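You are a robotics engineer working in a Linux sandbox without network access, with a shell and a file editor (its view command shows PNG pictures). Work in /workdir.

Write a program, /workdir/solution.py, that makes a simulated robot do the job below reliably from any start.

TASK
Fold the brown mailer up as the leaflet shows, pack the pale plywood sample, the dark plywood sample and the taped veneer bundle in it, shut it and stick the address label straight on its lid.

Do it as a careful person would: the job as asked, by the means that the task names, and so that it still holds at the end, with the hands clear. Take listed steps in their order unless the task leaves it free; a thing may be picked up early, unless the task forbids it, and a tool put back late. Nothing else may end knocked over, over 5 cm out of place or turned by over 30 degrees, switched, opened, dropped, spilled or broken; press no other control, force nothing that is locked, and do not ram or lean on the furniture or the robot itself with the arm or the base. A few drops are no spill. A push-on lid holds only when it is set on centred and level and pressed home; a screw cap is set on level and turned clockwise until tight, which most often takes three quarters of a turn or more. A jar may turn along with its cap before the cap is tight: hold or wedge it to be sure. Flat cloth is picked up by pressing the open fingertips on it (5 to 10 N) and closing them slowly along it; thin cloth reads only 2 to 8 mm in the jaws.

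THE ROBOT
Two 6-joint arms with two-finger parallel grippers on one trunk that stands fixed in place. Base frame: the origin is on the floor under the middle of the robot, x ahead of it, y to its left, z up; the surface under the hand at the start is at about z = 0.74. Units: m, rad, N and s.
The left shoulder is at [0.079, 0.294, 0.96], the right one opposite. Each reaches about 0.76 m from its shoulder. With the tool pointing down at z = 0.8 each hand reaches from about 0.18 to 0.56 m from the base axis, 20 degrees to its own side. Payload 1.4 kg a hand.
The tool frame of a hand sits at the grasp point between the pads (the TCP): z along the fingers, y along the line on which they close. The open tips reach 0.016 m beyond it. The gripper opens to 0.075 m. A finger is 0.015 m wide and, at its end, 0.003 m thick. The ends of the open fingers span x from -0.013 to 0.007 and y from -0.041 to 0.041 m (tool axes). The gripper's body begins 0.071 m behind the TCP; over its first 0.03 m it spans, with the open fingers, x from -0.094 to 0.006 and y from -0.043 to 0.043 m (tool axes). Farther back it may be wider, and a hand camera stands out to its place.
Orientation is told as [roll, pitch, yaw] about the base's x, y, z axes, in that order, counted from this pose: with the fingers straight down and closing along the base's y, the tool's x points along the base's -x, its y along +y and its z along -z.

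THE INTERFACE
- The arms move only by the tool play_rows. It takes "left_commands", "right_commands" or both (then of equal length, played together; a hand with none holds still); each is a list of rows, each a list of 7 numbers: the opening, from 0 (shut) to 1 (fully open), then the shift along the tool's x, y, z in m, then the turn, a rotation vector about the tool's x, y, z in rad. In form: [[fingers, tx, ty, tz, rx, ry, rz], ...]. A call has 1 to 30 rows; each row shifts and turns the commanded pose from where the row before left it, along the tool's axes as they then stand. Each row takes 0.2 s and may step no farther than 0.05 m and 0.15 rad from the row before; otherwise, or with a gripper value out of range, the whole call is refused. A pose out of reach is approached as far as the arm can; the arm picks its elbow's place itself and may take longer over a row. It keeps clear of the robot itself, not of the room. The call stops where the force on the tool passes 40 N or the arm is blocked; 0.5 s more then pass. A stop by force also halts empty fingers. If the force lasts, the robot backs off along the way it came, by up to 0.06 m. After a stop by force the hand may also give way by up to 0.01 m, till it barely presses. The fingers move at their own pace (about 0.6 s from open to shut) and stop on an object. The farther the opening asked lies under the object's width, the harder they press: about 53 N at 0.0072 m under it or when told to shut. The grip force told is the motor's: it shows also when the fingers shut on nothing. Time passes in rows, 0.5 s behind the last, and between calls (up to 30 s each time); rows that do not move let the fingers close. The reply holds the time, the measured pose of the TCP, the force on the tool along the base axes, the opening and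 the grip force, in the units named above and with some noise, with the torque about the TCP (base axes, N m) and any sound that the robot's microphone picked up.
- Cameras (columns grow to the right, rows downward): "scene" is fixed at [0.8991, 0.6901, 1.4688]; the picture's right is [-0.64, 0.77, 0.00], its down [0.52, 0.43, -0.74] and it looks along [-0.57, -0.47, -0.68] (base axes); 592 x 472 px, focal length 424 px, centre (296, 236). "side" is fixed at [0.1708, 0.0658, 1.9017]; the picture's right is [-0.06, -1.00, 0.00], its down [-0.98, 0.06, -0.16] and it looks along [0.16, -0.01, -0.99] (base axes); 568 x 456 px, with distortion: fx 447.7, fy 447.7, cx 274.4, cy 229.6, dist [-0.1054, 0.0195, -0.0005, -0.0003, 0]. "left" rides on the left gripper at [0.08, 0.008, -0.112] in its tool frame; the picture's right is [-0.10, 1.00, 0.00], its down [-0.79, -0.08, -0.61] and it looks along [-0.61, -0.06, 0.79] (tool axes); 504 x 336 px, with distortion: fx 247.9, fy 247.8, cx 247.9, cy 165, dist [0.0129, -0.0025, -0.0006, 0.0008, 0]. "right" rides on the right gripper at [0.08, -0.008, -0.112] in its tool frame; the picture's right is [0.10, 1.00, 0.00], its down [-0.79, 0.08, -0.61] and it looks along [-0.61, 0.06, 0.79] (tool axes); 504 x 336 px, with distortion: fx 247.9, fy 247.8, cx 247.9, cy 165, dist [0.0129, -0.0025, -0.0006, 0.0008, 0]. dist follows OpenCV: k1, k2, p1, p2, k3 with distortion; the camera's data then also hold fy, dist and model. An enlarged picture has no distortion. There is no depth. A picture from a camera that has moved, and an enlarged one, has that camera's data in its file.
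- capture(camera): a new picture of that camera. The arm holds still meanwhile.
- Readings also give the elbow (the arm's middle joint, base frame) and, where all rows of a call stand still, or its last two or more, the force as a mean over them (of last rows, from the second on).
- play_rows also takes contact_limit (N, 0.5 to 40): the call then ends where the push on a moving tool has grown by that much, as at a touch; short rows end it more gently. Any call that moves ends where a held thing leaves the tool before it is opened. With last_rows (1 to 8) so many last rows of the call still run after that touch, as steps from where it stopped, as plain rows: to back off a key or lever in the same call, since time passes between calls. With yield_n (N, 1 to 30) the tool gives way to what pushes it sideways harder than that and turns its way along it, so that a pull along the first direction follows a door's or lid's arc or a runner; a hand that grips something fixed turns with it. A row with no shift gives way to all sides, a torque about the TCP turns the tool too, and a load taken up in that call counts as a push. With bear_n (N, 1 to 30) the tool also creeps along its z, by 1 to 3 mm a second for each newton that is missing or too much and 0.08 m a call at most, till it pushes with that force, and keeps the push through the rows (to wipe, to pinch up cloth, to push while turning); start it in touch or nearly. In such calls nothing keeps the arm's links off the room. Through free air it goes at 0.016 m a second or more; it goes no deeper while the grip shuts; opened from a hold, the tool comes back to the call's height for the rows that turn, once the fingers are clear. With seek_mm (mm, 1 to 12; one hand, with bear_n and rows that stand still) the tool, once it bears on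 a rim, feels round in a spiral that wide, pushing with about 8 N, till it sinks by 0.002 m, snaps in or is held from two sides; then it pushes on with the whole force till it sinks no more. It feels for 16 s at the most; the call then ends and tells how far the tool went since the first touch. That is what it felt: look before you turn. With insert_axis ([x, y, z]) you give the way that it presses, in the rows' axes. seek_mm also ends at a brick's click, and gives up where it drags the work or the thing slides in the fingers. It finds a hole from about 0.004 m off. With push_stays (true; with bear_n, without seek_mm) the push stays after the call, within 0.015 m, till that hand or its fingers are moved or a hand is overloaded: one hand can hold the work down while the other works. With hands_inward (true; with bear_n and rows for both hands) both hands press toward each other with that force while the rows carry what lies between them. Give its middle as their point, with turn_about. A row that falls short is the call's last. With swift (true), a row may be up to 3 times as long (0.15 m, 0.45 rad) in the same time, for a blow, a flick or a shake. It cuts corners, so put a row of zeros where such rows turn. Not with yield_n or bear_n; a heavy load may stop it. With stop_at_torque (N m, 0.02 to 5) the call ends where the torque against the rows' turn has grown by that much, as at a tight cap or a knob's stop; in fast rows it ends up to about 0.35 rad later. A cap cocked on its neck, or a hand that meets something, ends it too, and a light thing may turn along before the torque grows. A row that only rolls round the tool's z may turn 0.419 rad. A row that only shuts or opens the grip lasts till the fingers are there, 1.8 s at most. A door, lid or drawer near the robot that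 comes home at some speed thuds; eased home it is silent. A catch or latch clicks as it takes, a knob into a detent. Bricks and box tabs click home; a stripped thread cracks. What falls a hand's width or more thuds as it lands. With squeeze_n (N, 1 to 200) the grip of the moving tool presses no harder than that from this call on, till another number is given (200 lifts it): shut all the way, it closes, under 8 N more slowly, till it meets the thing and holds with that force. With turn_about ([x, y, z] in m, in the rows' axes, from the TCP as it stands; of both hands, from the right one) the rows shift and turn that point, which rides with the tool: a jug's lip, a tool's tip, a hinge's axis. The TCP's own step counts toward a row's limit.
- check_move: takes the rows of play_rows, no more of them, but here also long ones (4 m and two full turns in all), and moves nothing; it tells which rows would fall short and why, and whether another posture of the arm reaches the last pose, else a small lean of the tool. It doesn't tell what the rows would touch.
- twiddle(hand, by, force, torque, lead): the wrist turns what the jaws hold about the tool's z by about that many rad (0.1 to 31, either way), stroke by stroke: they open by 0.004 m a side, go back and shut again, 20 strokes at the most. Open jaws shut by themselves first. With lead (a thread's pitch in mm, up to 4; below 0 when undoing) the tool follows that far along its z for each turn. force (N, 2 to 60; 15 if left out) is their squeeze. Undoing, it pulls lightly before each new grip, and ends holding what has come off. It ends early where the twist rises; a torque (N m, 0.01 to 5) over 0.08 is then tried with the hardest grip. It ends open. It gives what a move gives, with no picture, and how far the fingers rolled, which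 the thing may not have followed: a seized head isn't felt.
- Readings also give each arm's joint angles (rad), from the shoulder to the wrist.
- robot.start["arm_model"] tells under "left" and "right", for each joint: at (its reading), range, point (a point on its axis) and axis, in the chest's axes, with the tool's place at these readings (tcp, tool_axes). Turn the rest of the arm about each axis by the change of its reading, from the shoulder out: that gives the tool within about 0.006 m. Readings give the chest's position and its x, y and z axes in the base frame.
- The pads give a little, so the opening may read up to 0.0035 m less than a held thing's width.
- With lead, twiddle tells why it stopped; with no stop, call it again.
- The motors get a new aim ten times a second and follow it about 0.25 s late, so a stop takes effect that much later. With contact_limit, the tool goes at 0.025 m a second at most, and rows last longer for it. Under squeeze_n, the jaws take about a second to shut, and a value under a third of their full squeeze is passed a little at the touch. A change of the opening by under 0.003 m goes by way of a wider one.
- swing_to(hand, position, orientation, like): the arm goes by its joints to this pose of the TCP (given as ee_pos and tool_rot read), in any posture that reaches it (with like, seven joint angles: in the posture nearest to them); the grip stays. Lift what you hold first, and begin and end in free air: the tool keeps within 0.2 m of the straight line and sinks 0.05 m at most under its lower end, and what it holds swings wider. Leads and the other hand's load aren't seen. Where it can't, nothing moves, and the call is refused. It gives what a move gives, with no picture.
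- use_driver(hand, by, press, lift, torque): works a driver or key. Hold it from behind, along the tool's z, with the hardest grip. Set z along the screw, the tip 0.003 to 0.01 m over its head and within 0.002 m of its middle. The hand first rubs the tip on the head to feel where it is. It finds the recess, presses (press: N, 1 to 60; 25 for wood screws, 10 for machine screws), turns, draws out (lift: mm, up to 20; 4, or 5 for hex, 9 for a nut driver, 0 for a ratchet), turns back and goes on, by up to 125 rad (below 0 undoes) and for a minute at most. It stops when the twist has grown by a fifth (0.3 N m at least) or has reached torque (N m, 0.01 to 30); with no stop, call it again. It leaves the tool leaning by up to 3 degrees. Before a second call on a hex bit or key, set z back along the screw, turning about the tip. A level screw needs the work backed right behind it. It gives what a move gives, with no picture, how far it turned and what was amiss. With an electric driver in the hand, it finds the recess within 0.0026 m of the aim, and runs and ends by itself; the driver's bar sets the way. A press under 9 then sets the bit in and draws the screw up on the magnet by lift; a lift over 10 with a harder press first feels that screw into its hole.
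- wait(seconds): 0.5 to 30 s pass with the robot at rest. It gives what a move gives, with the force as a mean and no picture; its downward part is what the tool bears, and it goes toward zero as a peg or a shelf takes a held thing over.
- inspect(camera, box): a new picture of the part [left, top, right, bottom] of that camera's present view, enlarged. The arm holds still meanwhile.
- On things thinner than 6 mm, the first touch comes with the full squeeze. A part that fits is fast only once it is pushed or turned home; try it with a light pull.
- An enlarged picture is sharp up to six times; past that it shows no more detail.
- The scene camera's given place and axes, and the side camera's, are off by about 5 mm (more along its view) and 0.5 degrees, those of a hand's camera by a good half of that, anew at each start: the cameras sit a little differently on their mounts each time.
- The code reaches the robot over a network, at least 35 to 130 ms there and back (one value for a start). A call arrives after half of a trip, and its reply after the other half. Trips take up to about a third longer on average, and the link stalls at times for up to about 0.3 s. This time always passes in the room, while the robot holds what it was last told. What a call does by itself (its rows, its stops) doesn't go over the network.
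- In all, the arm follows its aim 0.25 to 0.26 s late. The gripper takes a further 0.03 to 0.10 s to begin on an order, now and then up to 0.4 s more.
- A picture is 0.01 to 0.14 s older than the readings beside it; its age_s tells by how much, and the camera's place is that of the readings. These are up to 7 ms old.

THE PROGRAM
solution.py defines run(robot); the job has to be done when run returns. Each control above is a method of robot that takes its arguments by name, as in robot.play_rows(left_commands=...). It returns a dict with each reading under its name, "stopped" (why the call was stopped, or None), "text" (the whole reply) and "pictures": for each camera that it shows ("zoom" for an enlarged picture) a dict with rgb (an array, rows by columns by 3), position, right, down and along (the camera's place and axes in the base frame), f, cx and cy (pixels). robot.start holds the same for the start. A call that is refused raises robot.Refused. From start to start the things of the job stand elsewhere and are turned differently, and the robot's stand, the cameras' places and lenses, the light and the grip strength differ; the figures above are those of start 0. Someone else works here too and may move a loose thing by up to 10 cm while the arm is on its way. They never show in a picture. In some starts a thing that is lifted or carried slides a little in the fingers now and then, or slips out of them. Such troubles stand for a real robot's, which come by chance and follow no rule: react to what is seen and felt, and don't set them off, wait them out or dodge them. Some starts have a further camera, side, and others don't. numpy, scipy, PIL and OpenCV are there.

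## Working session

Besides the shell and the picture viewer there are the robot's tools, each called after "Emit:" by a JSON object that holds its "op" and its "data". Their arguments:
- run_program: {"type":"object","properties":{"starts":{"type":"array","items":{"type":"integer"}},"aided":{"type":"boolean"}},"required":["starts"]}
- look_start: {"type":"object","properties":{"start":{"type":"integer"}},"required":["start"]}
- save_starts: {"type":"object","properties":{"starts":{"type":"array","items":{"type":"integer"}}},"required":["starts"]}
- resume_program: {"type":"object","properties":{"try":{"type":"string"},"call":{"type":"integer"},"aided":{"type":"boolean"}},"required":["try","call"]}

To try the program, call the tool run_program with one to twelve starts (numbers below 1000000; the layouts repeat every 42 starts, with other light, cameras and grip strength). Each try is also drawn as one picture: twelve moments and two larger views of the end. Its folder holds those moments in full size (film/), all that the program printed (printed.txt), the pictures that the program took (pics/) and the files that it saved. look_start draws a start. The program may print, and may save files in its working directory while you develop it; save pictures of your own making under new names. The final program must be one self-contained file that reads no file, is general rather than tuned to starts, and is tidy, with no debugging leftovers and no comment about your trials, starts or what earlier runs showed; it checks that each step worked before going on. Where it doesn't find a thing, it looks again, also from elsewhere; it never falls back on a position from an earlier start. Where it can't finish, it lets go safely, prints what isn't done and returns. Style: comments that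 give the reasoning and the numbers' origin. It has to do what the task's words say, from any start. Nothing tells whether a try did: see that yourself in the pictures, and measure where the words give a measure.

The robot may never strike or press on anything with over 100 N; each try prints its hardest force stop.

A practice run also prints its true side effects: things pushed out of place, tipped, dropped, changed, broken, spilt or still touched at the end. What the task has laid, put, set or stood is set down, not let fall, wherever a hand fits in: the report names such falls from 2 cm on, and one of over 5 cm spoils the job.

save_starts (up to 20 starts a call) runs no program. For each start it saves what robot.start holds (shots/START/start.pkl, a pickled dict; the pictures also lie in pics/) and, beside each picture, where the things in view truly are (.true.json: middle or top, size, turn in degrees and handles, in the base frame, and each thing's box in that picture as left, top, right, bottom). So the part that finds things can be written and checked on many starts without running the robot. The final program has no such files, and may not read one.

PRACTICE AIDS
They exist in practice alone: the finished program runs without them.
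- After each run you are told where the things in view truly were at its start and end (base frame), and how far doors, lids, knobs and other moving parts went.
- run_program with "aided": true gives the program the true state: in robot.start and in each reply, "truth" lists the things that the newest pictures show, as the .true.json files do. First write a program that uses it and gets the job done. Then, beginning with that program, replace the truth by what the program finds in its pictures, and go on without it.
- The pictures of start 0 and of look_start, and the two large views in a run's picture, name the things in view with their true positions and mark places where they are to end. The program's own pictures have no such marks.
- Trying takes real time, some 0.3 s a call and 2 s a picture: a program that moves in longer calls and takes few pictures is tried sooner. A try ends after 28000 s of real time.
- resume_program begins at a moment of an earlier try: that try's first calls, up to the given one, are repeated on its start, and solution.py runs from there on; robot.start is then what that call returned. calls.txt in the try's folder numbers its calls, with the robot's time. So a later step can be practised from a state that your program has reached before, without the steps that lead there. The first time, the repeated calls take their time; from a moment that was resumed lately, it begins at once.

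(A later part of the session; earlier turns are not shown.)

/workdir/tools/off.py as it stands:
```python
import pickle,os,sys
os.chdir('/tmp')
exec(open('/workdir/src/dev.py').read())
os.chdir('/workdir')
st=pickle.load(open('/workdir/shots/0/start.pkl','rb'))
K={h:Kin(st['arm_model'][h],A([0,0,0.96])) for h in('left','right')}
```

```bash
cd /workdir; cat src/plan.py src/ops.py
```

```text
# ---- room for the hands ----
def half_planes(poly):
    hull=cv2.convexHull(A(poly,np.float32))[:,0]; d=np.roll(hull,-1,0)-hull; n=d[:,::-1]*[1,-1]/norm(d,axis=1)[:,None]
    return n.astype(np.float32),(n*hull).sum(1).astype(np.float32)
SIDES={n:half_planes(p[3]) for n,p in PANELS.items()}
# a finger as balls: x, z, radius (half its thickness there)
FINGER=A([(x,z,r) for z,r,xs in((6,2,(5,-9)),(-4,2.7,(4,-7,-16)),(-14,3.7,(3,-10,-22)),(-27,6.3,(1,-14,-28)),(-41,9.5,(-2,-20,-36)),(-55,11.5,(-5,-28,-52,-76))) for x in xs])
BODY=A([(x,y,-76,14) for x in(-80,-56,-32,-8) for y in(-31,0,31)]+[(-44,0,z,32) for z in(-108,-140,-172)]+[(82,0,-114,22),(50,0,-121,12),(20,0,-125,12)],float)
FOREARM=np.linspace(0,1,6)[:,None]
RADIUS=np.r_[FINGER[:,2],FINGER[:,2],BODY[:,3],[38]*len(FOREARM)].astype(np.float32)
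BEHIND=TIP[2]-np.r_[FINGER[:,1],FINGER[:,1],BODY[:,2],[-250]*len(FOREARM)]
WANT=np.clip(.11*BEHIND,1,20).astype(np.float32)
BULK=BEHIND>50
def balls(h,q,opening):
    p,R,O,_=fk(h,q); f=np.vstack([np.c_[FINGER[:,0],s*(opening/2+FINGER[:,2]),FINGER[:,1]] for s in(1,-1)]+[BODY[:,:3]])
    return np.concatenate([p[...,None,:]+f@np.swapaxes(R,-1,-2),O[...,2:3,:]+FOREARM*(O[...,3:4,:]-O[...,2:3,:])],-2).astype(np.float32)
class Block:
    def __init__(s,centre,yaw,half): s.c=A(centre,np.float32); s.R=rot(Z,yaw).astype(np.float32); s.half=A(half,np.float32)
    def away(s,P): return norm(np.maximum(np.abs((P-s.c)@s.R)-s.half,0),axis=-1)
ROBOT=[Block([0,0,885],0,[165,420,55])]
def room(b,B,ang,touch=(),detail=False,metric=False):
    """the least clearance of each set of balls B, as a share of what is wanted; the finger ends may touch the panels in touch"""
    gaps={'table':B[...,2]-TABLE,'robot':np.where(BEHIND<200,ROBOT[0].away(B),999),**{n:k.away(B) for n,k in b.blocks.items()}}; P=B.reshape(-1,3).T
    for n,(R,t) in fold(ang).items():
        side,reach=SIDES[n]; W=b.M@R@np.c_[np.r_[side.T,[0*reach]],Z]; d=W.T.astype(np.float32)@P-((b.c+b.M@t)@W+[*reach,1.5]).astype(np.float32)[:,None]
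        gaps[n]=(np.sqrt(np.maximum(d[:-1].max(0),0)**2+d[-1]**2)-1.5).reshape(B.shape[:-1])
    for n in touch: gaps[n][...,BEHIND<touch[n]]=999
    if metric: return np.minimum.reduce(list(gaps.values())).min(-1)
    if detail: return {n:(round(float(((g-RADIUS)/WANT).min()),1),int(BEHIND[((g-RADIUS)/WANT).argmin()])) for n,g in gaps.items() if ((g-RADIUS)/WANT).min()<1}
    return ((np.minimum.reduce(list(gaps.values()))-RADIUS)/WANT).min(-1)
def apart(B,C):
    """the gap between each arm B[k] and the other arm C"""
    if not B.size: return np.zeros(B.shape[:-2])
    B=B[...,BULK,:]; C=C[BULK]; d=(B*B).sum(-1)[...,None]+(C*C).sum(-1)-2*B@C.T
    return (np.sqrt(np.maximum(d,0))-RADIUS[BULK,None]-RADIUS[BULK]).min((-1,-2))
def cramp(share): return np.where(share<.3,np.inf,4*np.maximum(1.3-share,0)**2)
def crowd(gap): return np.where(gap<25,np.inf,(np.maximum(70-gap,0)/25)**2)
def rate(b,h,p,R,opening,ang,touch=(),pt=TIP):
    """joint angles, balls and cost of poses with the tool point pt at p; the cost is infinite where the arm can't be"""
    R=b.M@R; q,m=ik(h,b.c+p@b.M.T-R@pt-b.arm[h].cal[25:28],R); qr=q-b.arm[h].cal[:6]; m=deg(np.minimum(np.minimum(qr-LIM[:,0],LIM[:,1]-qr).min(-1),m+.05))
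    ok=m>4; B=np.zeros((len(q),len(RADIUS),3),np.float32); cost=np.full(len(q),np.inf)
    if ok.any(): B[ok]=balls(h,q[ok],opening)+b.arm[h].cal[25:28].astype(np.float32); cost[ok]=cramp(room(b,B[ok],ang,touch))+(np.maximum(18-m[ok],0)/10)**2
    return q,B,cost
POSES=A([aim(t,az,r) for t in range(0,85,12) for az in np.arange(0,360,360/max(1,round(30*np.sin(rad(t))))) for r in range(0,360,15)])
class Stage:
    """a place of the finger tips, the creases' angles at that moment, and how much of the fingers may touch which panels"""
    def __init__(s,p,ang,touch=(),opening=0,like=None): s.p=A(p,float); s.ang=ang; s.touch=touch; s.opening=opening; s.like=like
    def place(s,R): return s.p+0*R[:,0],s.like(R) if s.like else np.zeros(len(R))
END=A([(x,y*r,z,r) for x,z,r in [(5,13.5,1.4),(-2,13.5,1.4),*FINGER[:14]] for y in(1,-1)],np.float32)
class Contact(Stage):
    """the shut fingers lie against the outer face of panel n at its point x, y, or gap short of it, with their tip or else their flank"""
    def __init__(s,n,x,y,ang,gap=0,also=(),most=13):
        s.R,t=fold(ang)[n]; s.at=A([x,y,0]); s.n=s.R[:,2]; s.gap=gap; s.most=most
        Stage.__init__(s,s.R@s.at+t,ang,{k:60 for k in(n,*also)})
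    def off(s,R):
        L=(s.at+(END[:,:3]-TIP)@np.swapaxes(s.R.T@R,1,2)).astype(np.float32).reshape(-1,3); r=np.tile(END[:,3],len(R))
        over=np.any([(SIDES[k][0]@L[:,:2].T-SIDES[k][1][:,None]).max(0)<r for k in s.touch],0)
        return np.where(over,L[:,2]+r,0).reshape(len(R),-1).max(1,initial=0)
    def place(s,R): off=s.off(R); return s.p-(off+s.gap)[:,None]*s.n,np.where(off<s.most,(np.maximum(off-4,0)/(.3*s.most))**2,np.inf)
class Posed(Stage):
    """a stage of a few fixed ways of doing a step; goals has one goal for each way"""
    def __init__(s,goals,ang,touch=(),like=0): s.goals=goals; s.p=goals[0].p; s.ang=ang; s.touch=touch; s.opening=goals[0].g; s.like=like
def choices(b,h,stages):
    """for each stage the goals that this hand can take, their balls and cost, and the cost of coming from each goal of the stage before"""
    out=[]; before=None
    for s in stages:
        if isinstance(s,Posed): R=A([g.R for g in s.goals]); p=A([g.p+g.R@(TIP-g.pt) for g in s.goals]); like=s.like+np.zeros(len(R))
        else: R=POSES[ik(h,b.c+b.M@s.p-b.M@POSES@TIP,b.M@POSES)[1]>0]; p,like=s.place(R) if len(R) else(R[:,0],A([]))
        k=np.flatnonzero(like<np.inf); q,B,c=rate(b,h,p[k],R[k],s.opening,s.ang,s.touch); c+=like[k]; keep=np.argsort(c)[:min(400,(c<np.inf).sum())]
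        if not len(keep): log('   no pose',NAME[h],len(out)); return None
        k,q=k[keep],q[keep]; goals=[s.goals[i] if isinstance(s,Posed) else G(p[i],R[i],s.opening) for i in k]; step=None
        if before:
            turn=deg(np.arccos(np.clip((before[1].reshape(-1,9)@R[k].reshape(-1,9).T-1)/2,-1,1)))
            step=np.where(before[0][:,None]==k,0,np.inf) if isinstance(s,Posed) else np.where(turn<33,turn/30+(turn/25)**2,np.inf)
            step[np.abs(before[2][:,None]-q[:,5])>1.2]=np.inf
        out.append((goals,B[keep],c[keep],step)); before=k,R[k],q[:,5]
    return out
def chain(options,other=None,held=99):
    """the cheapest way through the stages (Viterbi): its cost and the goal at each"""
    total=None; back=[]
    for i,(_,B,c,step) in enumerate(options):
        if step is not None: t=total[:,None]+step; back.append(t.argmin(0)); c=c+t.min(0)
        if other is not None and i<held: ok=c<np.inf; c=c.copy(); c[ok]+=crowd(apart(B[ok],other))
        total=c
    way=[total.argmin()]
    for j in back[::-1]: way.append(j[way[-1]])
    return total.min(),[o[0][i] for o,i in zip(options,way[::-1])]
SPOTS=A([(x,y,4.5) for x in(-66,-44,-22,0,22,44,66) for y in(-44,-22,0,22,44)])
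LEANS={o:A([aim(t,az,r) for t in tilts for az in range(0,360,15 if o else 30) for r in rolls if t or not r]) for o,tilts,rolls in((56,(0,14,28,40),(0,180)),(0,(12,24,36,48),range(0,360,45)))}
def holders(b,h,stages,near,most=40):
    """ways for a hand to press on the base through these stages, the better and unlike ones first"""
    found=[]; angs=list({str(s.ang):s.ang for s in stages}.values()); angs.sort(key=lambda a:-sum(a.values())); angs.append({n:a+20*(n[1:] in('fe','be') and a>45) for n,a in angs[0].items()}); tips=A([b.c+b.M@s.p for s in stages],np.float32)
    for o,R in LEANS.items():
        p=np.repeat(SPOTS,len(R),0); R=np.tile(R,(len(SPOTS),1,1)); q,B,c=rate(b,h,p,R,o,angs[0],{'base':20}); worst=np.zeros(len(c))
        c+=near(p)+(1+R[:,2,2])*8+(56-o)/28; ok=np.flatnonzero(c<np.inf)
        c[ok]+=(np.maximum(110-(norm(B[ok][:,BULK,None]-tips,axis=-1).min(-1)-RADIUS[BULK]).min(-1),0)/25)**2; ok=ok[np.argsort(c[ok])[:500]]
        for ang in angs: worst[ok]=np.maximum(worst[ok],cramp(room(b,B[ok],ang,{'base':20})))
        found+=[(c[i]+2*worst[i],G(p[i],R[i],o),B[i]) for i in ok if worst[i]<np.inf]
    out=[]
    for f in sorted(found,key=lambda f:f[0]):
        if all(np.abs(f[2]-e[2])[BEHIND<200].max()>45 for e in out): out.append(f)
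        if len(out)==most: break
    return out
def team(b,stages,near,best=(np.inf,),held=99):
    """which hand works and in what poses, and how the other holds the base down"""
    for h in NAME:
        options=choices(b,h,stages)
        if not options: continue
        alone=chain(options)[0]
        if alone>=best[0]: continue
        for c,g,B in holders(b,-h,stages[:held],near):
            if c+alone>=best[0]: break
            total,Rs=chain(options,B,held)
            if c+total<best[0]: best=c+total,h,g,stages,Rs
    return best
def travel(b,h,g,opening=None,load=0):
    """takes a hand to a goal in free air: straight by the joints if that is clear, else by way of one or two other postures"""
    a=b.arm[h]; R=b.M@g.R if isinstance(g,G) else None; o=a.g if opening is None else opening; rng=np.random.default_rng(0)
    q1=g if R is None else a.solve(b.c+b.M@g.p-R@g.pt,R,ik(h,b.c+b.M@g.p-R@g.pt,R)[0])[0]; other=b.balls(-h)
    def free(Q):
        B=balls(h,Q+a.cal[:6],max(o,a.g))+a.cal[25:28].astype(np.float32); share=np.minimum(room(b,B,b.ang),apart(B,other)/45)
        if load:
            p,R,_,_=fk(h,Q+a.cal[:6]); L=(p+R@TIP+a.cal[25:28]).astype(np.float32)[...,None,:]+0*B; share=np.minimum(share,(room(b,L,b.ang,metric=True)-load)/10)
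        return share
    ends=free(A([a.q,q1])); u=np.linspace(0,1,17)[1:-1,None,None]
    def clear(q0,q1,s0,s1):
        far=np.abs(q1-q0).max(-1); need=np.minimum(np.minimum(s0-.1+4*u[...,0]*far,s1-.1+4*(1-u[...,0])*far),1.6)
        return (free(q0+u*(q1-q0))>=need).all(0)
    way=[q1] if clear(a.q[None],q1[None],*ends)[0] else None
    if way is None:
        V=np.clip(a.q+rng.random((500,1))*(q1-a.q)+rng.normal(0,1,(500,6))*rng.uniform(.1,.7,(500,1))-[0,.2,.2,0,0,0],LIM[:,0]+.1,LIM[:,1]-.1)
        V=V[free(V)>1.6][:160]; first=clear(a.q,V,ends[0],2); last=clear(V,q1,2,ends[1]); d=lambda p,q:norm(p-q,axis=-1)
        pairs=sorted((d(a.q,V[i])+d(V[i],V[j])+d(V[j],q1)+.3*(i!=j),i,j) for i in np.flatnonzero(first) for j in np.flatnonzero(last))
        for _,i,j in pairs[:150]:
            if i==j or clear(V[i][None],V[j][None],2,2)[0]: way=[V[i],V[j],q1]; break
        else: raise Short(f'no way {NAME[h]} {ends} {first.sum()} {last.sum()}')
    b.joints({h:way},o)
STIFF={'fw':.45,'bw':.5,'l':.45,'tf':.43,'fe':.145,'be':.145,'ow':.3,'wt':.3,'iw':.3,'lw':.27}
def stiffness(n): return STIFF.get(n) or STIFF[n[1:]]
def moment(n,th,rest): return 1000*stiffness(n)*rad(max(0,min(th-rest,.36*th+10)))
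def sprung(th): return max(0,min(.6*th,.75*(th-18)))
def bent(ang,**k): return dict(ang,**k)
class Hinge:
    """the crease of panel n, abreast of its point x, y"""
    def __init__(s,ang,n,x,y):
        parent,at,out,_=PANELS[n]; R,t=fold(ang)[parent]; s.r=(A([x,y])-at)@out; s.name=n; s.x,s.y=x,y
        s.c=R@[*(A([x,y])-s.r*A(out)),1.5]+t; s.e=R@[*out,0]; s.n=R[:,2]
    def out(s,th): return s.e*np.cos(rad(th))+s.n*np.sin(rad(th))
    def at(s,th,r,off): return s.c+r*s.out(th)-(off+1.5)*s.out(th+90)
    def polar(s,p,off):
        a,b=(p-s.c)@s.e,(p-s.c)@s.n; r=np.hypot(a,b); return (deg(np.arctan2(b,a)+np.arcsin(min(1,(off+1.5)/r)))+90)%360-90,r
def between(x,xs,Rs):
    u=np.interp(x,xs,range(len(xs))); i=min(int(u),len(xs)-2); return Rs[i]@expm((u-i)*logm(Rs[i].T@Rs[i+1]))
def hold(b,h,g,N=16):
    travel(b,h,g.but(p=g.p-45*g.R[:,2]),g.g); b.go({h:g.by(0,0,10)}); b.go({h:g.by(0,0,0)},v=6); b.go({h:g.but(F=-N*Z)},tag='hold')
def unhold(b,h,far=45): g=b.goal(h).but(F=0*Z); b.go({h:[g,g.but(p=g.p-far*g.R[:,2])]})
def park(b,*hands):
    for h in hands or NAME:
        travel(b,h,AWAY)
        if b.arm[h].astray: b.anchor(h)
def sweep(b,h,p,Rs,offs,rest,step,most):
    """carries the finger round the crease. The arm is soft, so it leans on with most of the crease's force, and adds what its lag shows to be missing"""
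    H=p.H; aimed=None; th=p.ths[0]; extra=0; along=lambda a,v:np.interp(a,p.ths,v)
    for i in range(24):
        th,r=H.polar(b.at(h),along(th+step/2,offs))
        if th>p.ths[-1]-2: break
        if aimed is not None:
            lag=aimed-th
            if extra>=most and lag>.8*asked: break
            extra=np.clip(extra+.02*most*(lag-1)*r/50,-.3*most,most)
        aimed=min(th+step,p.ths[-1]+2); asked=aimed-th; mid=(th+2*aimed)/3; want=along(aimed,p.radii)
        F=(.75*moment(H.name,aimed,rest)/want+extra)*(H.out(mid+90)-H.out(mid)*np.tan(rad(12*np.clip((r-want)/5+1,0,1.6))))
        b.go({h:G(H.at(aimed,r+np.clip(want-r,-5,3),along(aimed,offs))+along(aimed,p.shifts)*p.axis,between(aimed,p.ths,Rs),0,F)},v=8,tag=f'{H.name}{th:.0f}r{r:.0f}x{extra:.0f}')
    return th
class Push:
    """a fold by one finger tip: the way in, the sweep from first to goal with the tip at the panel's points spot(angle), and the way back out"""
    def __init__(s,b,n,spot,first,goal,enter,leave,also=(),along=lambda th:{}):
        s.H=Hinge(b.ang,n,*spot(first)); s.k=len(enter); s.ths=np.linspace(first,goal,int((goal-first)/24)+2); s.axis=np.cross(s.H.e,s.H.n)
        hinges=[Hinge(b.ang,n,*spot(th)) for th in s.ths]; s.radii=[e.r for e in hinges]; s.shifts=[(e.c-s.H.c)@s.axis for e in hinges]
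        s.after=bent(b.ang,**{n:max(sprung(goal),b.ang[n]) if goal>100 else goal-6}); back=np.linspace(goal,s.after[n],4)[1:]
        at=lambda th,gap,where:Contact(n,*where,bent(b.ang,**{n:th},**along(th)),gap,also,most=np.interp(th,[60,110],[30,13]) if also else 13)
        s.stages=enter+[at(th,0,spot(th)) for th in s.ths]+[at(th,gap,spot(goal)) for th,gap in zip(back,(1,2,10))]+leave(s.after)
def plan_push(b,pushes,near):
    best=(np.inf,)
    for p in pushes: best=team(b,p.stages,lambda P:near(P,p),best)
    if len(best)==1: return None
    return *best,[p for p in pushes if p.stages is best[3]][0]
def pause(b,seconds):
    while seconds>0: b.last={**b.last,**b.r.wait(seconds=min(30,seconds))}; seconds-=30
    b.truth()
def push(b,pushes,near,step=11,most=7,dwell=0,more=0):
    plan=plan_push(b,pushes,near)
    if not plan: raise Short('no plan')
    cost,h,g,stages,goals,p=plan; n=p.H.name; rest=b.ang[n]; j=p.k+len(p.ths); log('plan',n,round(cost,1),NAME[h],p.H.x,'hold',g.p,g.R[:,2].round(1),g.g)
    travel(b,h,goals[0],0); hold(b,-h,g)
    for s,e in zip(stages[1:p.k+1],goals[1:]):
        if e.p[2]<9 and not isinstance(s,Contact): b.exact(h,e,1.5,v=15,tag='in')
        else: b.go({h:e.but(F=.6*s.n*moment(n,s.ang[n],rest)/norm(e.p-p.H.c)) if isinstance(s,Contact) else e},v=10 if isinstance(s,Contact) else 20,tag='in')
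    sweep(b,h,p,[e.R for e in goals[p.k:j]],[s.off(e.R[None])[0] for s,e in zip(stages[p.k:j],goals[p.k:])],rest,step,most)
    if more:
        e=b.goal(h).but(p=b.at(h)); N=norm(e.F); b.go({h:e.but(F=-(N+2)*Z+.2*e.F*[1,1,0])},tag='down'); unhold(b,-h,110); park(b,-h); b.show('alone')
        for k in range(2,more+1,2): b.go({h:e.but(p=b.at(h),F=-(N+2+k)*Z)},tag='more')
    b.zoom('scene',p.H.c,400); pause(b,dwell); b.show('top'); F=b.goal(h).F
    b.go({h:[e.but(F=u*norm(F)*s.n) for e,s,u in zip(goals[j:j+3],stages[j:],(.35,.12,0))]},v=9,tag='out'); b.go({h:goals[j+3:]},v=25)
    if not more: unhold(b,-h)
def front_pushes(b,goal=140):
    r=b.ang['fw']; a=bent(b.ang,fw=max(r,14)); out=[]
    for x in(45,-45):
        enter=[Stage([x,-142,60],b.ang),Stage([x,-138,8],b.ang),Stage([x,-119,6.5+max(0,r-20)*.6],a,{'fw':12})] if r<40 else [Stage([x,-135,80],b.ang),Contact('fw',x,-108,b.ang,14)]
        out.append(Push(b,'fw',lambda th:(x,np.interp(th,[32,70,100,140],[-114,-108,-108,-114])),max(r+8,32) if r<40 else r,goal,enter,lambda e:[Stage([x,-105,100],e)]))
    return out
def back_pushes(b,goal=140,x=80,give=.5):
    r=b.ang['bw']; out=[]
    for s,n in((1,'r'),(-1,'l')):
        lid=('l',n+'lw',n+'be'); P=lambda ang,x,y,z:on(ang,'bw',s*x,y,z); soft={k:60 for k in('bw',*lid)}; a=bent(b.ang,bw=max(r,44))
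        enter=[Stage(P(b.ang,200,160,30),b.ang),Stage(P(b.ang,165,150,-14),b.ang),Stage(P(b.ang,125,140,-22),b.ang,soft),Stage(P(a,98,126,-24),a,soft)]
        out.append(Push(b,'bw',lambda th:(s*x,116),max(r,58) if r<50 else r,goal,enter,lambda e:[Stage(P(e,130,136,-22),e,soft),Stage(P(e,190,140,-20),e)],lid,lambda th:{'l':min(b.ang['l'],-give*max(0,th-110))}))
    return out
def ear_pushes(b,n,goal=150):
    """the finger slides down the ear as it folds it, which draws the wall in; a level finger would push the wall back out"""
    s=1 if n[0]=='r' else -1; k=1 if n[1]=='b' else -1; r=b.ang[n]; out=[]
    for y in(94,104):
        H=Hinge(b.ang,n,s*150,k*y); clear=lambda e:Stage(H.at(e[n],H.r+12,28)+45*Z,e)
        out.append(Push(b,n,lambda th:(s*150,k*np.interp(th,[70,goal],[y,76])),r,goal,[clear(b.ang),Contact(n,s*150,k*y,b.ang,16)],lambda e:[clear(e)]))
    return out
def near_hinge(P,p):
    d=P-p.H.c; return (np.abs(d@np.cross(p.H.e,p.H.n))/50)**2+norm(d[:,:2],axis=1)/40
def pinch_goals(c,out,cam,reach,beta,least,rest,lead):
    ax=np.cross(out,Z); R0=frame(-Z*np.cos(rad(beta))-cam*np.sin(rad(beta)),cam); t0=max(least,rest-lead); span=reach*np.cos(rad(rest-max(t0,0)))+4.5; low=2.7+5*np.sin(rad(abs(beta)))
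    def pose(t,o,F=0): return G(c-4.5*out+low*Z,rot(ax,t)@R0,o,-F*Z,TIP-Y*np.sign(R0[:,1]@out)*(o/2+1.2))
    return pose,t0,span,rot(ax,rest)@Z
def plan_pinch(b,n,spots,lean=26,lead=20,low=-2.4):
    rest=b.ang[n]; best=(np.inf,); tilts=np.arange(0,61,6)
    for c,out,reach,touch in spots:
        for h in NAME:
            for cam in(np.cross(out,Z),np.cross(Z,out)):
                for beta in(lean-6,lean,lean+6):
                    pose,t0,span,up=pinch_goals(A(c,float),out,cam,reach,beta,low,rest,lead); worst=0
                    for t in [t0,*tilts[tilts>t0]]:
                        g=pose(t,span); cost=rate(b,h,g.p[None],g.R[None],span,bent(b.ang,**{n:max(t,rest)}),touch,g.pt)[2][0]; worst=max(worst,cost)
                        if worst==np.inf: break
                        total=worst+(60-t)/5+((beta-lean)/6)**2
                        if t>=max(24,rest+12) and total<best[0]: best=total,h,pose,t0,span,up,out,t,beta
    return best
def pinch(b,n,spots,squeeze=12,press=16,pull=3,most=60,**k):
    """lifts panel n: one finger stands just inside the crease, the other grips the free edge, and the hand tilts about the first"""
    best=plan_pinch(b,n,spots,**k)
    if len(best)==1: raise Short('no pinch')
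    total,h,pose,t0,span,up,out,top,beta=best; top=min(top,most); log('pinch',n,round(total,1),NAME[h],'top',top,'beta',beta,pose(0,0).p,pose(0,0).R[:,0]); a=b.arm[h]; rest=b.ang[n]
    o=min(75,span+8); g=pose(t0,o).by(*-2*out); travel(b,h,g.by(*(35+rest*.5)*up),o); F=-press*Z-pull*out
    b.go({h:g.by(*(12+rest*.6)*up)}); b.exact(h,g.by(0,0,4),v=5); b.go({h:g.but(F=-7*Z)},rows=2)
    b.go({h:pose(t0,span-2,7)},rows=2,squeeze_n=squeeze,tag='shut')
    b.go({h:pose(t0,span-2,press)}); b.go({h:pose(t0,span-10).but(F=F)}); o=a.opening
    for t in np.linspace(t0,top,int((top-t0)/11)+2)[1:]:
        b.go({h:pose(t,o).but(g=span-14,F=F)},w=.035,tag='tilt')
        if a.opening<span-12.5: break
    back=max(t0,.64*(t-16)-8); b.go({h:pose(back,o,press).but(g=span-14)},w=.09); g=pose(back,min(75,o+5))
    b.go({h:[g.but(F=-3*Z),g.but(p=g.p-50*g.R[:,2])]},v=20,tag='off',squeeze_n=200)
def ear_pose(way,t,o,y,F=0):
    s,k,cam,beta=way; out=k*Y; R0=frame(-Z*np.cos(rad(beta))-cam*X*np.sin(rad(beta)),cam*X)
    return G([s*126,k*y,2.7+5*np.sin(rad(beta))],rot(k*X,t)@R0,o,-F*Z,TIP-Y*np.sign(R0[:,1]@out)*(o/2+1.2))
def ear_stages(b,n,top):
    k=1 if n=='bw' else -1; rest=b.ang[n]; t0=max(-2.4,rest-20); ways=[(s,k,cam,beta) for s in(1,-1) for cam in(1,-1) for beta in(20,26,32,38)]; like=A([((w[3]-28)/12)**2 for w in ways])
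    touch={e+p:45 for e in'rl' for p in(n[0]+'e','ow','lw')}; stages=[Posed([ear_pose(w,t0,70,58).by(0,0,45+rest*.6) for w in ways],b.ang,touch,like)]
    return ways,stages+[Posed([ear_pose(w,t,o,y) for w in ways],bent(b.ang,**{n:max(rest,t+rest-max(t0,0))}),touch) for t,o,y in[(t0,70,58)]+[(t,55,63) for t in np.linspace(t0,top,5)[1:]]]
def plan_ear(b,n):
    best=(np.inf,)
    for top in(60,50,40):
        ways,stages=ear_stages(b,n,top); k=ways[0][1]; plan=team(b,stages,lambda P:norm((P-[0,k*30,0])[:,:2],axis=1)/60)
        if plan[0]+(60-top)/4<best[0]: best=plan[0]+(60-top)/4,plan[1],plan[2],ways[stages[0].goals.index(plan[4][0])],top
        if best[0]<(70-top)/4+2: break
    return best
def raise_by_ear(b,n,dwell=20):
    plan=plan_ear(b,n)
    if len(plan)==1: raise Short('no ear')
    cost,h,g,way,top=plan; log('ear',n,round(cost,1),NAME[h],way,top,'hold',g.p,g.R[:,2].round(1),g.g); a=b.arm[h]; P=lambda *e:ear_pose(way,*e); rest=b.ang[n]
    travel(b,h,P(0,70,58).by(0,0,45+rest*.6),70); hold(b,-h,g)
    for i in range(10):
        t=(-2.4,-3.4,-1.4)[i%3] if rest<5 else rest-4; up=rot(way[1]*X,rest)@Z
        b.go({h:P(t,69,58).by(*12*up)}); b.exact(h,P(t,69,57).by(0,0,4),v=5); b.go({h:P(t,69,57,6)},rows=2)
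        b.go({h:P(t,60,58,8)},rows=2,squeeze_n=10); b.go({h:P(t,62,58,8).but(g=52)},tag='shut'); t+=7
        b.go({h:P(t,a.opening,121-a.opening,8).but(g=50)},w=.035,tag='tilt'); b.go({h:P(t,55,64.6,5).but(g=43)},rows=3,hold=1,squeeze_n=35,tag='clamp')
        for goal in np.linspace(t,top,5)[1:]:
            if a.opening<49: break
            b.go({h:P(goal,55,64.6-goal/20,5).but(g=43).by(0,0,goal/40)},w=.05,tag='tilt'); t=goal
        held=a.opening>49
        if held: pause(b,dwell); t=.55*t-3; b.go({h:P(t,55,63,2).but(g=43).by(0,0,1.5)},w=.07,tag='back')
        e=P(t,62,63).by(0,0,1.5); b.go({h:e},squeeze_n=200,tag='open'); b.go({h:e.but(p=e.p-20*e.R[:,2])},v=8,tag='off'); log('EAR',i,held,b.ang[n])
        if held: break
    b.go({h:e.but(p=e.p-55*e.R[:,2])}); unhold(b,-h)
def back_spots(b): x=116+min(b.ang['bw'],30)/4; return [([s*x,61.5,0],Y,60.6,{n+k:45 for k in('be','ow','lw')}) for s,n in((1,'r'),(-1,'l'))]
def front_spots(b): return [([x,-61.5,0],-Y,64,{'fw':45,'base':20}) for x in(50,-50)]
def moved(b,pose): c=copy.copy(b); c.set(*pose); return c
def drag(b,x,y,yaw,N=11,v=12,gain=1.2):
    """one hand presses the base with open fingers and slides the mailer to a new pose"""
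    P0=A([*b.c[:2],b.yaw]); P1=P0+gain*(A([x,y,yaw])-P0); n=int(max(norm((P1-P0)[:2])/25,abs(yaw-b.yaw)/6))+1; P=np.linspace(P0,P1,n+1); best=(np.inf,)
    R=np.tile(LEANS[56],(3,1,1)); p=np.repeat([[0,0,4.5],[40,0,4.5],[-40,0,4.5]],len(LEANS[56]),0)
    for h in NAME:
        qs,_,costs=zip(*[rate(moved(b,pose),h,p,R,72,b.ang,{'base':20}) for pose in np.linspace(P0,P1,5)])
        c=np.max(costs,0)+(1+R[:,2,2])*10+np.abs(p[:,0])/40+np.where(np.ptp(qs,axis=0)[:,5]>3,np.inf,0); i=c.argmin()
        if c[i]<best[0]: best=c[i],h,G(p[i],R[i],72)
    if len(best)==1: raise Short('no drag')
    m,h,g=best; log('drag',m,h,g.p,g.R[:,2]); hold(b,h,g,N); M=A([rot(Z,a) for a in P[:,2]])
    W=(np.c_[P[:,:2],np.full(n+1,TABLE)]+M@g.p-b.c)@b.M; d=np.gradient(W,axis=0); d/=np.maximum(norm(d,axis=1),8)[:,None]
    path=[G(w,b.M.T@m@g.R,g.g,-N*Z+.33*N*u) for w,m,u in zip(W,M,d)]; b.go({h:path+[path[-1].but(F=-N*Z)]},v=v,w=v/200,tag='drag'); unhold(b,h); b.box()
def side_spots(b,n): s=1 if n=='r' else -1; return [([s*173.1,0,0],s*X,62.7,{n+k:45 for k in('ow','wt','iw')})]
def roll_stages(b,n):
    """the side flap is raised and rolled in by the inner finger, 45 mm from the inner wall's crease; the outer finger comes to back the outer wall"""
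    s=1 if n=='r' else -1; ways=[(beta,cam,y) for beta in(0,10,20,30,40) for cam in(-1,1) for y in(0,-12,12)]; like=A([(beta/30)**2+abs(y)/24 for beta,_,y in ways])
    touch={n+k:70 for k in('ow','wt','iw','fe','be')}; rest=b.ang[n+'wt']+b.ang[n+'iw']; stages=[]
    def add(x,z,t,o,ang,F=(0,0)):
        goals=[]
        for beta,cam,y in ways:
            R=rot(Y,s*t)@rot(X,beta)@frame(-Z,cam*Y); goals.append(G([s*x,y,z],R,o,[s*F[0],0,F[1]],TIP-Y*np.sign(s*R[0,1])*o/2))
        stages.append(Posed(goals,ang,touch,like/10))
    x,_,z=on(b.ang,n+'iw',s*235.8,0,0)*[s,1,1]; z=max(6.5,z-16); add(x+28,z+45,50,0,b.ang); add(x+18,z+2,55,0,b.ang); add(x-9,z,55,0,b.ang)
    for ow,wt,iw,r,t,o,f in((15,4,30,50,55,0,1.5),(35,8,36,48,55,36,2),(60,8,38,46,56,64,2.5),(80,9,42,45,56,64,3),(88,10,46,45,54,0,3),(90,13,62,45,40,0,4),(90,14,90,45,22,0,5),(90,45,90,45,8,0,5),(90,70,90,45,0,0,3)):
        if ow<b.ang[n+'ow']: continue
        ang=bent(b.ang,**{n+'ow':ow,n+'wt':wt,n+'iw':iw},**({'fw':90,'bw':90} if iw>80 else {})); R,t0=fold(ang)[n+'iw']; p=R@[s*(173.1+r),0,-1.5]+t0
        F=f*R[:,2]*[s,1,1] if ow<85 else f*A([np.interp(wt+iw,[56,75],[-.5,0]),0,-.9]); add(s*p[0],p[2],t,(106-s*p[0])/np.cos(rad(t)) if ow>85 else o,ang,F[::2])
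    done=bent(ang,**{n+'wt':90,n+'iw':90}); add(91,24,0,18,done,(0,-2)); add(88,85,0,24,done)
    return stages
def roll(b,n):
    stages=roll_stages(b,n); s=1 if n=='r' else -1; plan=team(b,stages,lambda P:norm((P-[-10*s,0,0])[:,:2]*[1,2],axis=1)/40+np.where(s*P[:,0]>15,np.inf,0))
    if len(plan)==1: raise Short('no plan')
    cost,h,g,_,goals=plan; log('plan roll',n,round(cost,1),NAME[h],goals[-1].p,goals[-1].R[:,2],goals[-1].R[:,0],'hold',g.p,g.R[:,2].round(1),g.g)
    travel(b,h,goals[0],0); hold(b,-h,g); b.go({h:goals[1]},v=15); b.go({h:goals[2]},v=6,tag='under',squeeze_n=25); dF=0*Z
    for i,e in enumerate(goals[3:-1]):
        for k in range(1+2*(e.p[2]<70 and e.g>0)):
            b.go({h:e.but(F=e.F+dF)},v=8,w=.07,tag=f'roll{i}'); need=b.need(h); dF=dF+.6*need; dF*=min(1,8/norm(dF))
            if norm(need)<1.2: break
        if e.p[2]<70 and e.g>0: b.r.capture(camera=NAME[-h])
    b.grip(h,0,hold=3); b.show('shut'); b.r.capture(camera=NAME[-h]); b.grip(h,3,squeeze_n=50); b.grip(h,0,hold=3); b.show('hard'); b.go({h:e.but(p=b.at(h,e.pt),g=0,F=-12*Z)},hold=3,tag='down'); b.go({h:e.but(F=0*Z)}); b.grip(h,20,squeeze_n=200); b.go({h:goals[-1]},v=20,squeeze_n=200,tag='up'); unhold(b,-h); b.show('done')
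def carry(b,x,y,yaw):
    """one hand takes the front wall from above and slides the mailer to a new pose"""
    P=np.linspace([*b.c[:2],b.yaw],[x,y,yaw],int(max(norm(b.c[:2]-[x,y])/25,abs(yaw-b.yaw)/6))+2); Rw,t=fold(b.ang)['fw']; up=-Rw[:,1]; touch={'fw':60}
    goals=[G(Rw@[u,-103,1.5]+t,rot(Rw[:,2],beta)@frame(-up,cam*X),26) for u in(30,-30) for beta in range(-40,41,10) for cam in(1,-1)]; best=(np.inf,)
    for h in NAME:
        p=A([g.p for g in goals]); R=A([g.R for g in goals]); c=rate(b,h,p+45*up,R,26,b.ang,touch)[2]+np.abs(R[:,:,2]@X)
        c=c+np.max([rate(moved(b,pose),h,p,R,26,b.ang,touch)[2] for pose in P[np.linspace(0,len(P)-1,5).astype(int)]],0)
        if c.min()<best[0]: best=c.min(),h,goals[c.argmin()]
    if len(best)==1: raise Short('no carry')
    c,h,g=best; log('carry',c,h,g.p,g.R[:,2]); travel(b,h,g.by(*50*up),g.g); b.go({h:g},v=12); b.grip(h,0,hold=3,squeeze_n=30); b.show('held')
    path=[G((moved(b,pose).c+rot(Z,pose[2])@g.p-b.c)@b.M,b.M.T@rot(Z,pose[2])@g.R) for pose in P]; b.go({h:path},v=15,w=.07,tag='carry')
    b.grip(h,g.g,squeeze_n=200); e=path[-1].but(g=g.g); b.go({h:e.by(*50*(e.R@g.R.T@up))},v=20,tag='up'); b.box()
def cheapest(b,h,ways,like,touch):
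    """ways[k][i] is the goal of way k at moment i; gives the cost of each way"""
    cost=A(like,float)
    for goals,t in zip(zip(*ways),touch): cost=cost+rate(b,h,A([g.p+g.R@(TIP-g.pt) for g in goals]),A([g.R for g in goals]),goals[0].g,b.ang,t)[2]
    return cost
def transfer(b,n,places,z=0):
    """takes sample n across its width and sets it down at the best of these places (pose and cost), z above the table"""
    grips=[(G([u,0,4+5*abs(np.sin(rad(beta)))],rot(Y,beta)@frame(-Z,cam*X),72),(beta/30)**2+abs(u)/15) for beta in range(-45,46,9) for cam in(1,-1) for u in(0,-14,14)]
    ways=[]; like=[]
    for g,c in grips:
        for pose,k in places:
            for turn in(0,180):
                take=b.into(g,b.things[n]); put=b.into(g,(*pose[:2],pose[2]+turn)).by(0,0,z,g=56)
                ways.append([take,take.by(0,0,50),take.by(0,0,95),put.by(0,0,95-z),put.by(0,0,35),put]); like.append(c+k)
    cost,h,way=min(((c.min(),h,ways[c.argmin()]) for h in NAME for c in[cheapest(b,h,ways,like,[{n:40,'table':15}]*3+[{n:40,'table':15,'base':15}]*3)]),key=lambda e:e[0])
    if cost==np.inf: raise Short('no transfer')
    take,above,high,over,_,put=way; log('transfer',n,round(cost,1),NAME[h],take.p,take.R[:,2],put.p); travel(b,h,above,72); b.go({h:take},v=15,tag='at')
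    b.grip(h,40,hold=3,squeeze_n=30); b.show('held'); b.go({h:high.but(g=40)},v=25); del b.blocks[n]; travel(b,h,over,load=58)
    b.go({h:put.by(0,0,25,g=40)},v=25); b.go({h:put.but(g=40,F=-2*Z)},v=6,tag='down'); b.grip(h,58,squeeze_n=200); b.go({h:over.but(g=58)},v=25,tag='up')
def label_grips():
    return [(G([0,-32,0],rot(Z,az)@aim(tilt,90,roll),36),((tilt-65)/15)**2+(az/25)**2) for tilt in(45,55,65,75,85) for az in(0,-20,20,-40,40) for roll in(90,-90)]
def take_label(b,place,z):
    ways=[]; like=[]
    for g,c in label_grips():
        take=b.into(g,b.things['label']).by(0,0,75); put=b.into(g,place).by(0,0,z+3,g=0); back=-take.R[:,2]*[1,1,0]
        ways.append([take.by(*35*back),take,take.by(*30*back+50*Z,g=0),put.by(0,0,50),put]); like.append(c)
    c=cheapest(b,RIGHT,ways,like,[{'feeder':20}]*3+[{'base':20,'l':20}]*2); log('label',c.min(),ways[c.argmin()][1].R[:,2])
    if c.min()==np.inf: raise Short('no label')
    return ways[c.argmin()]
```

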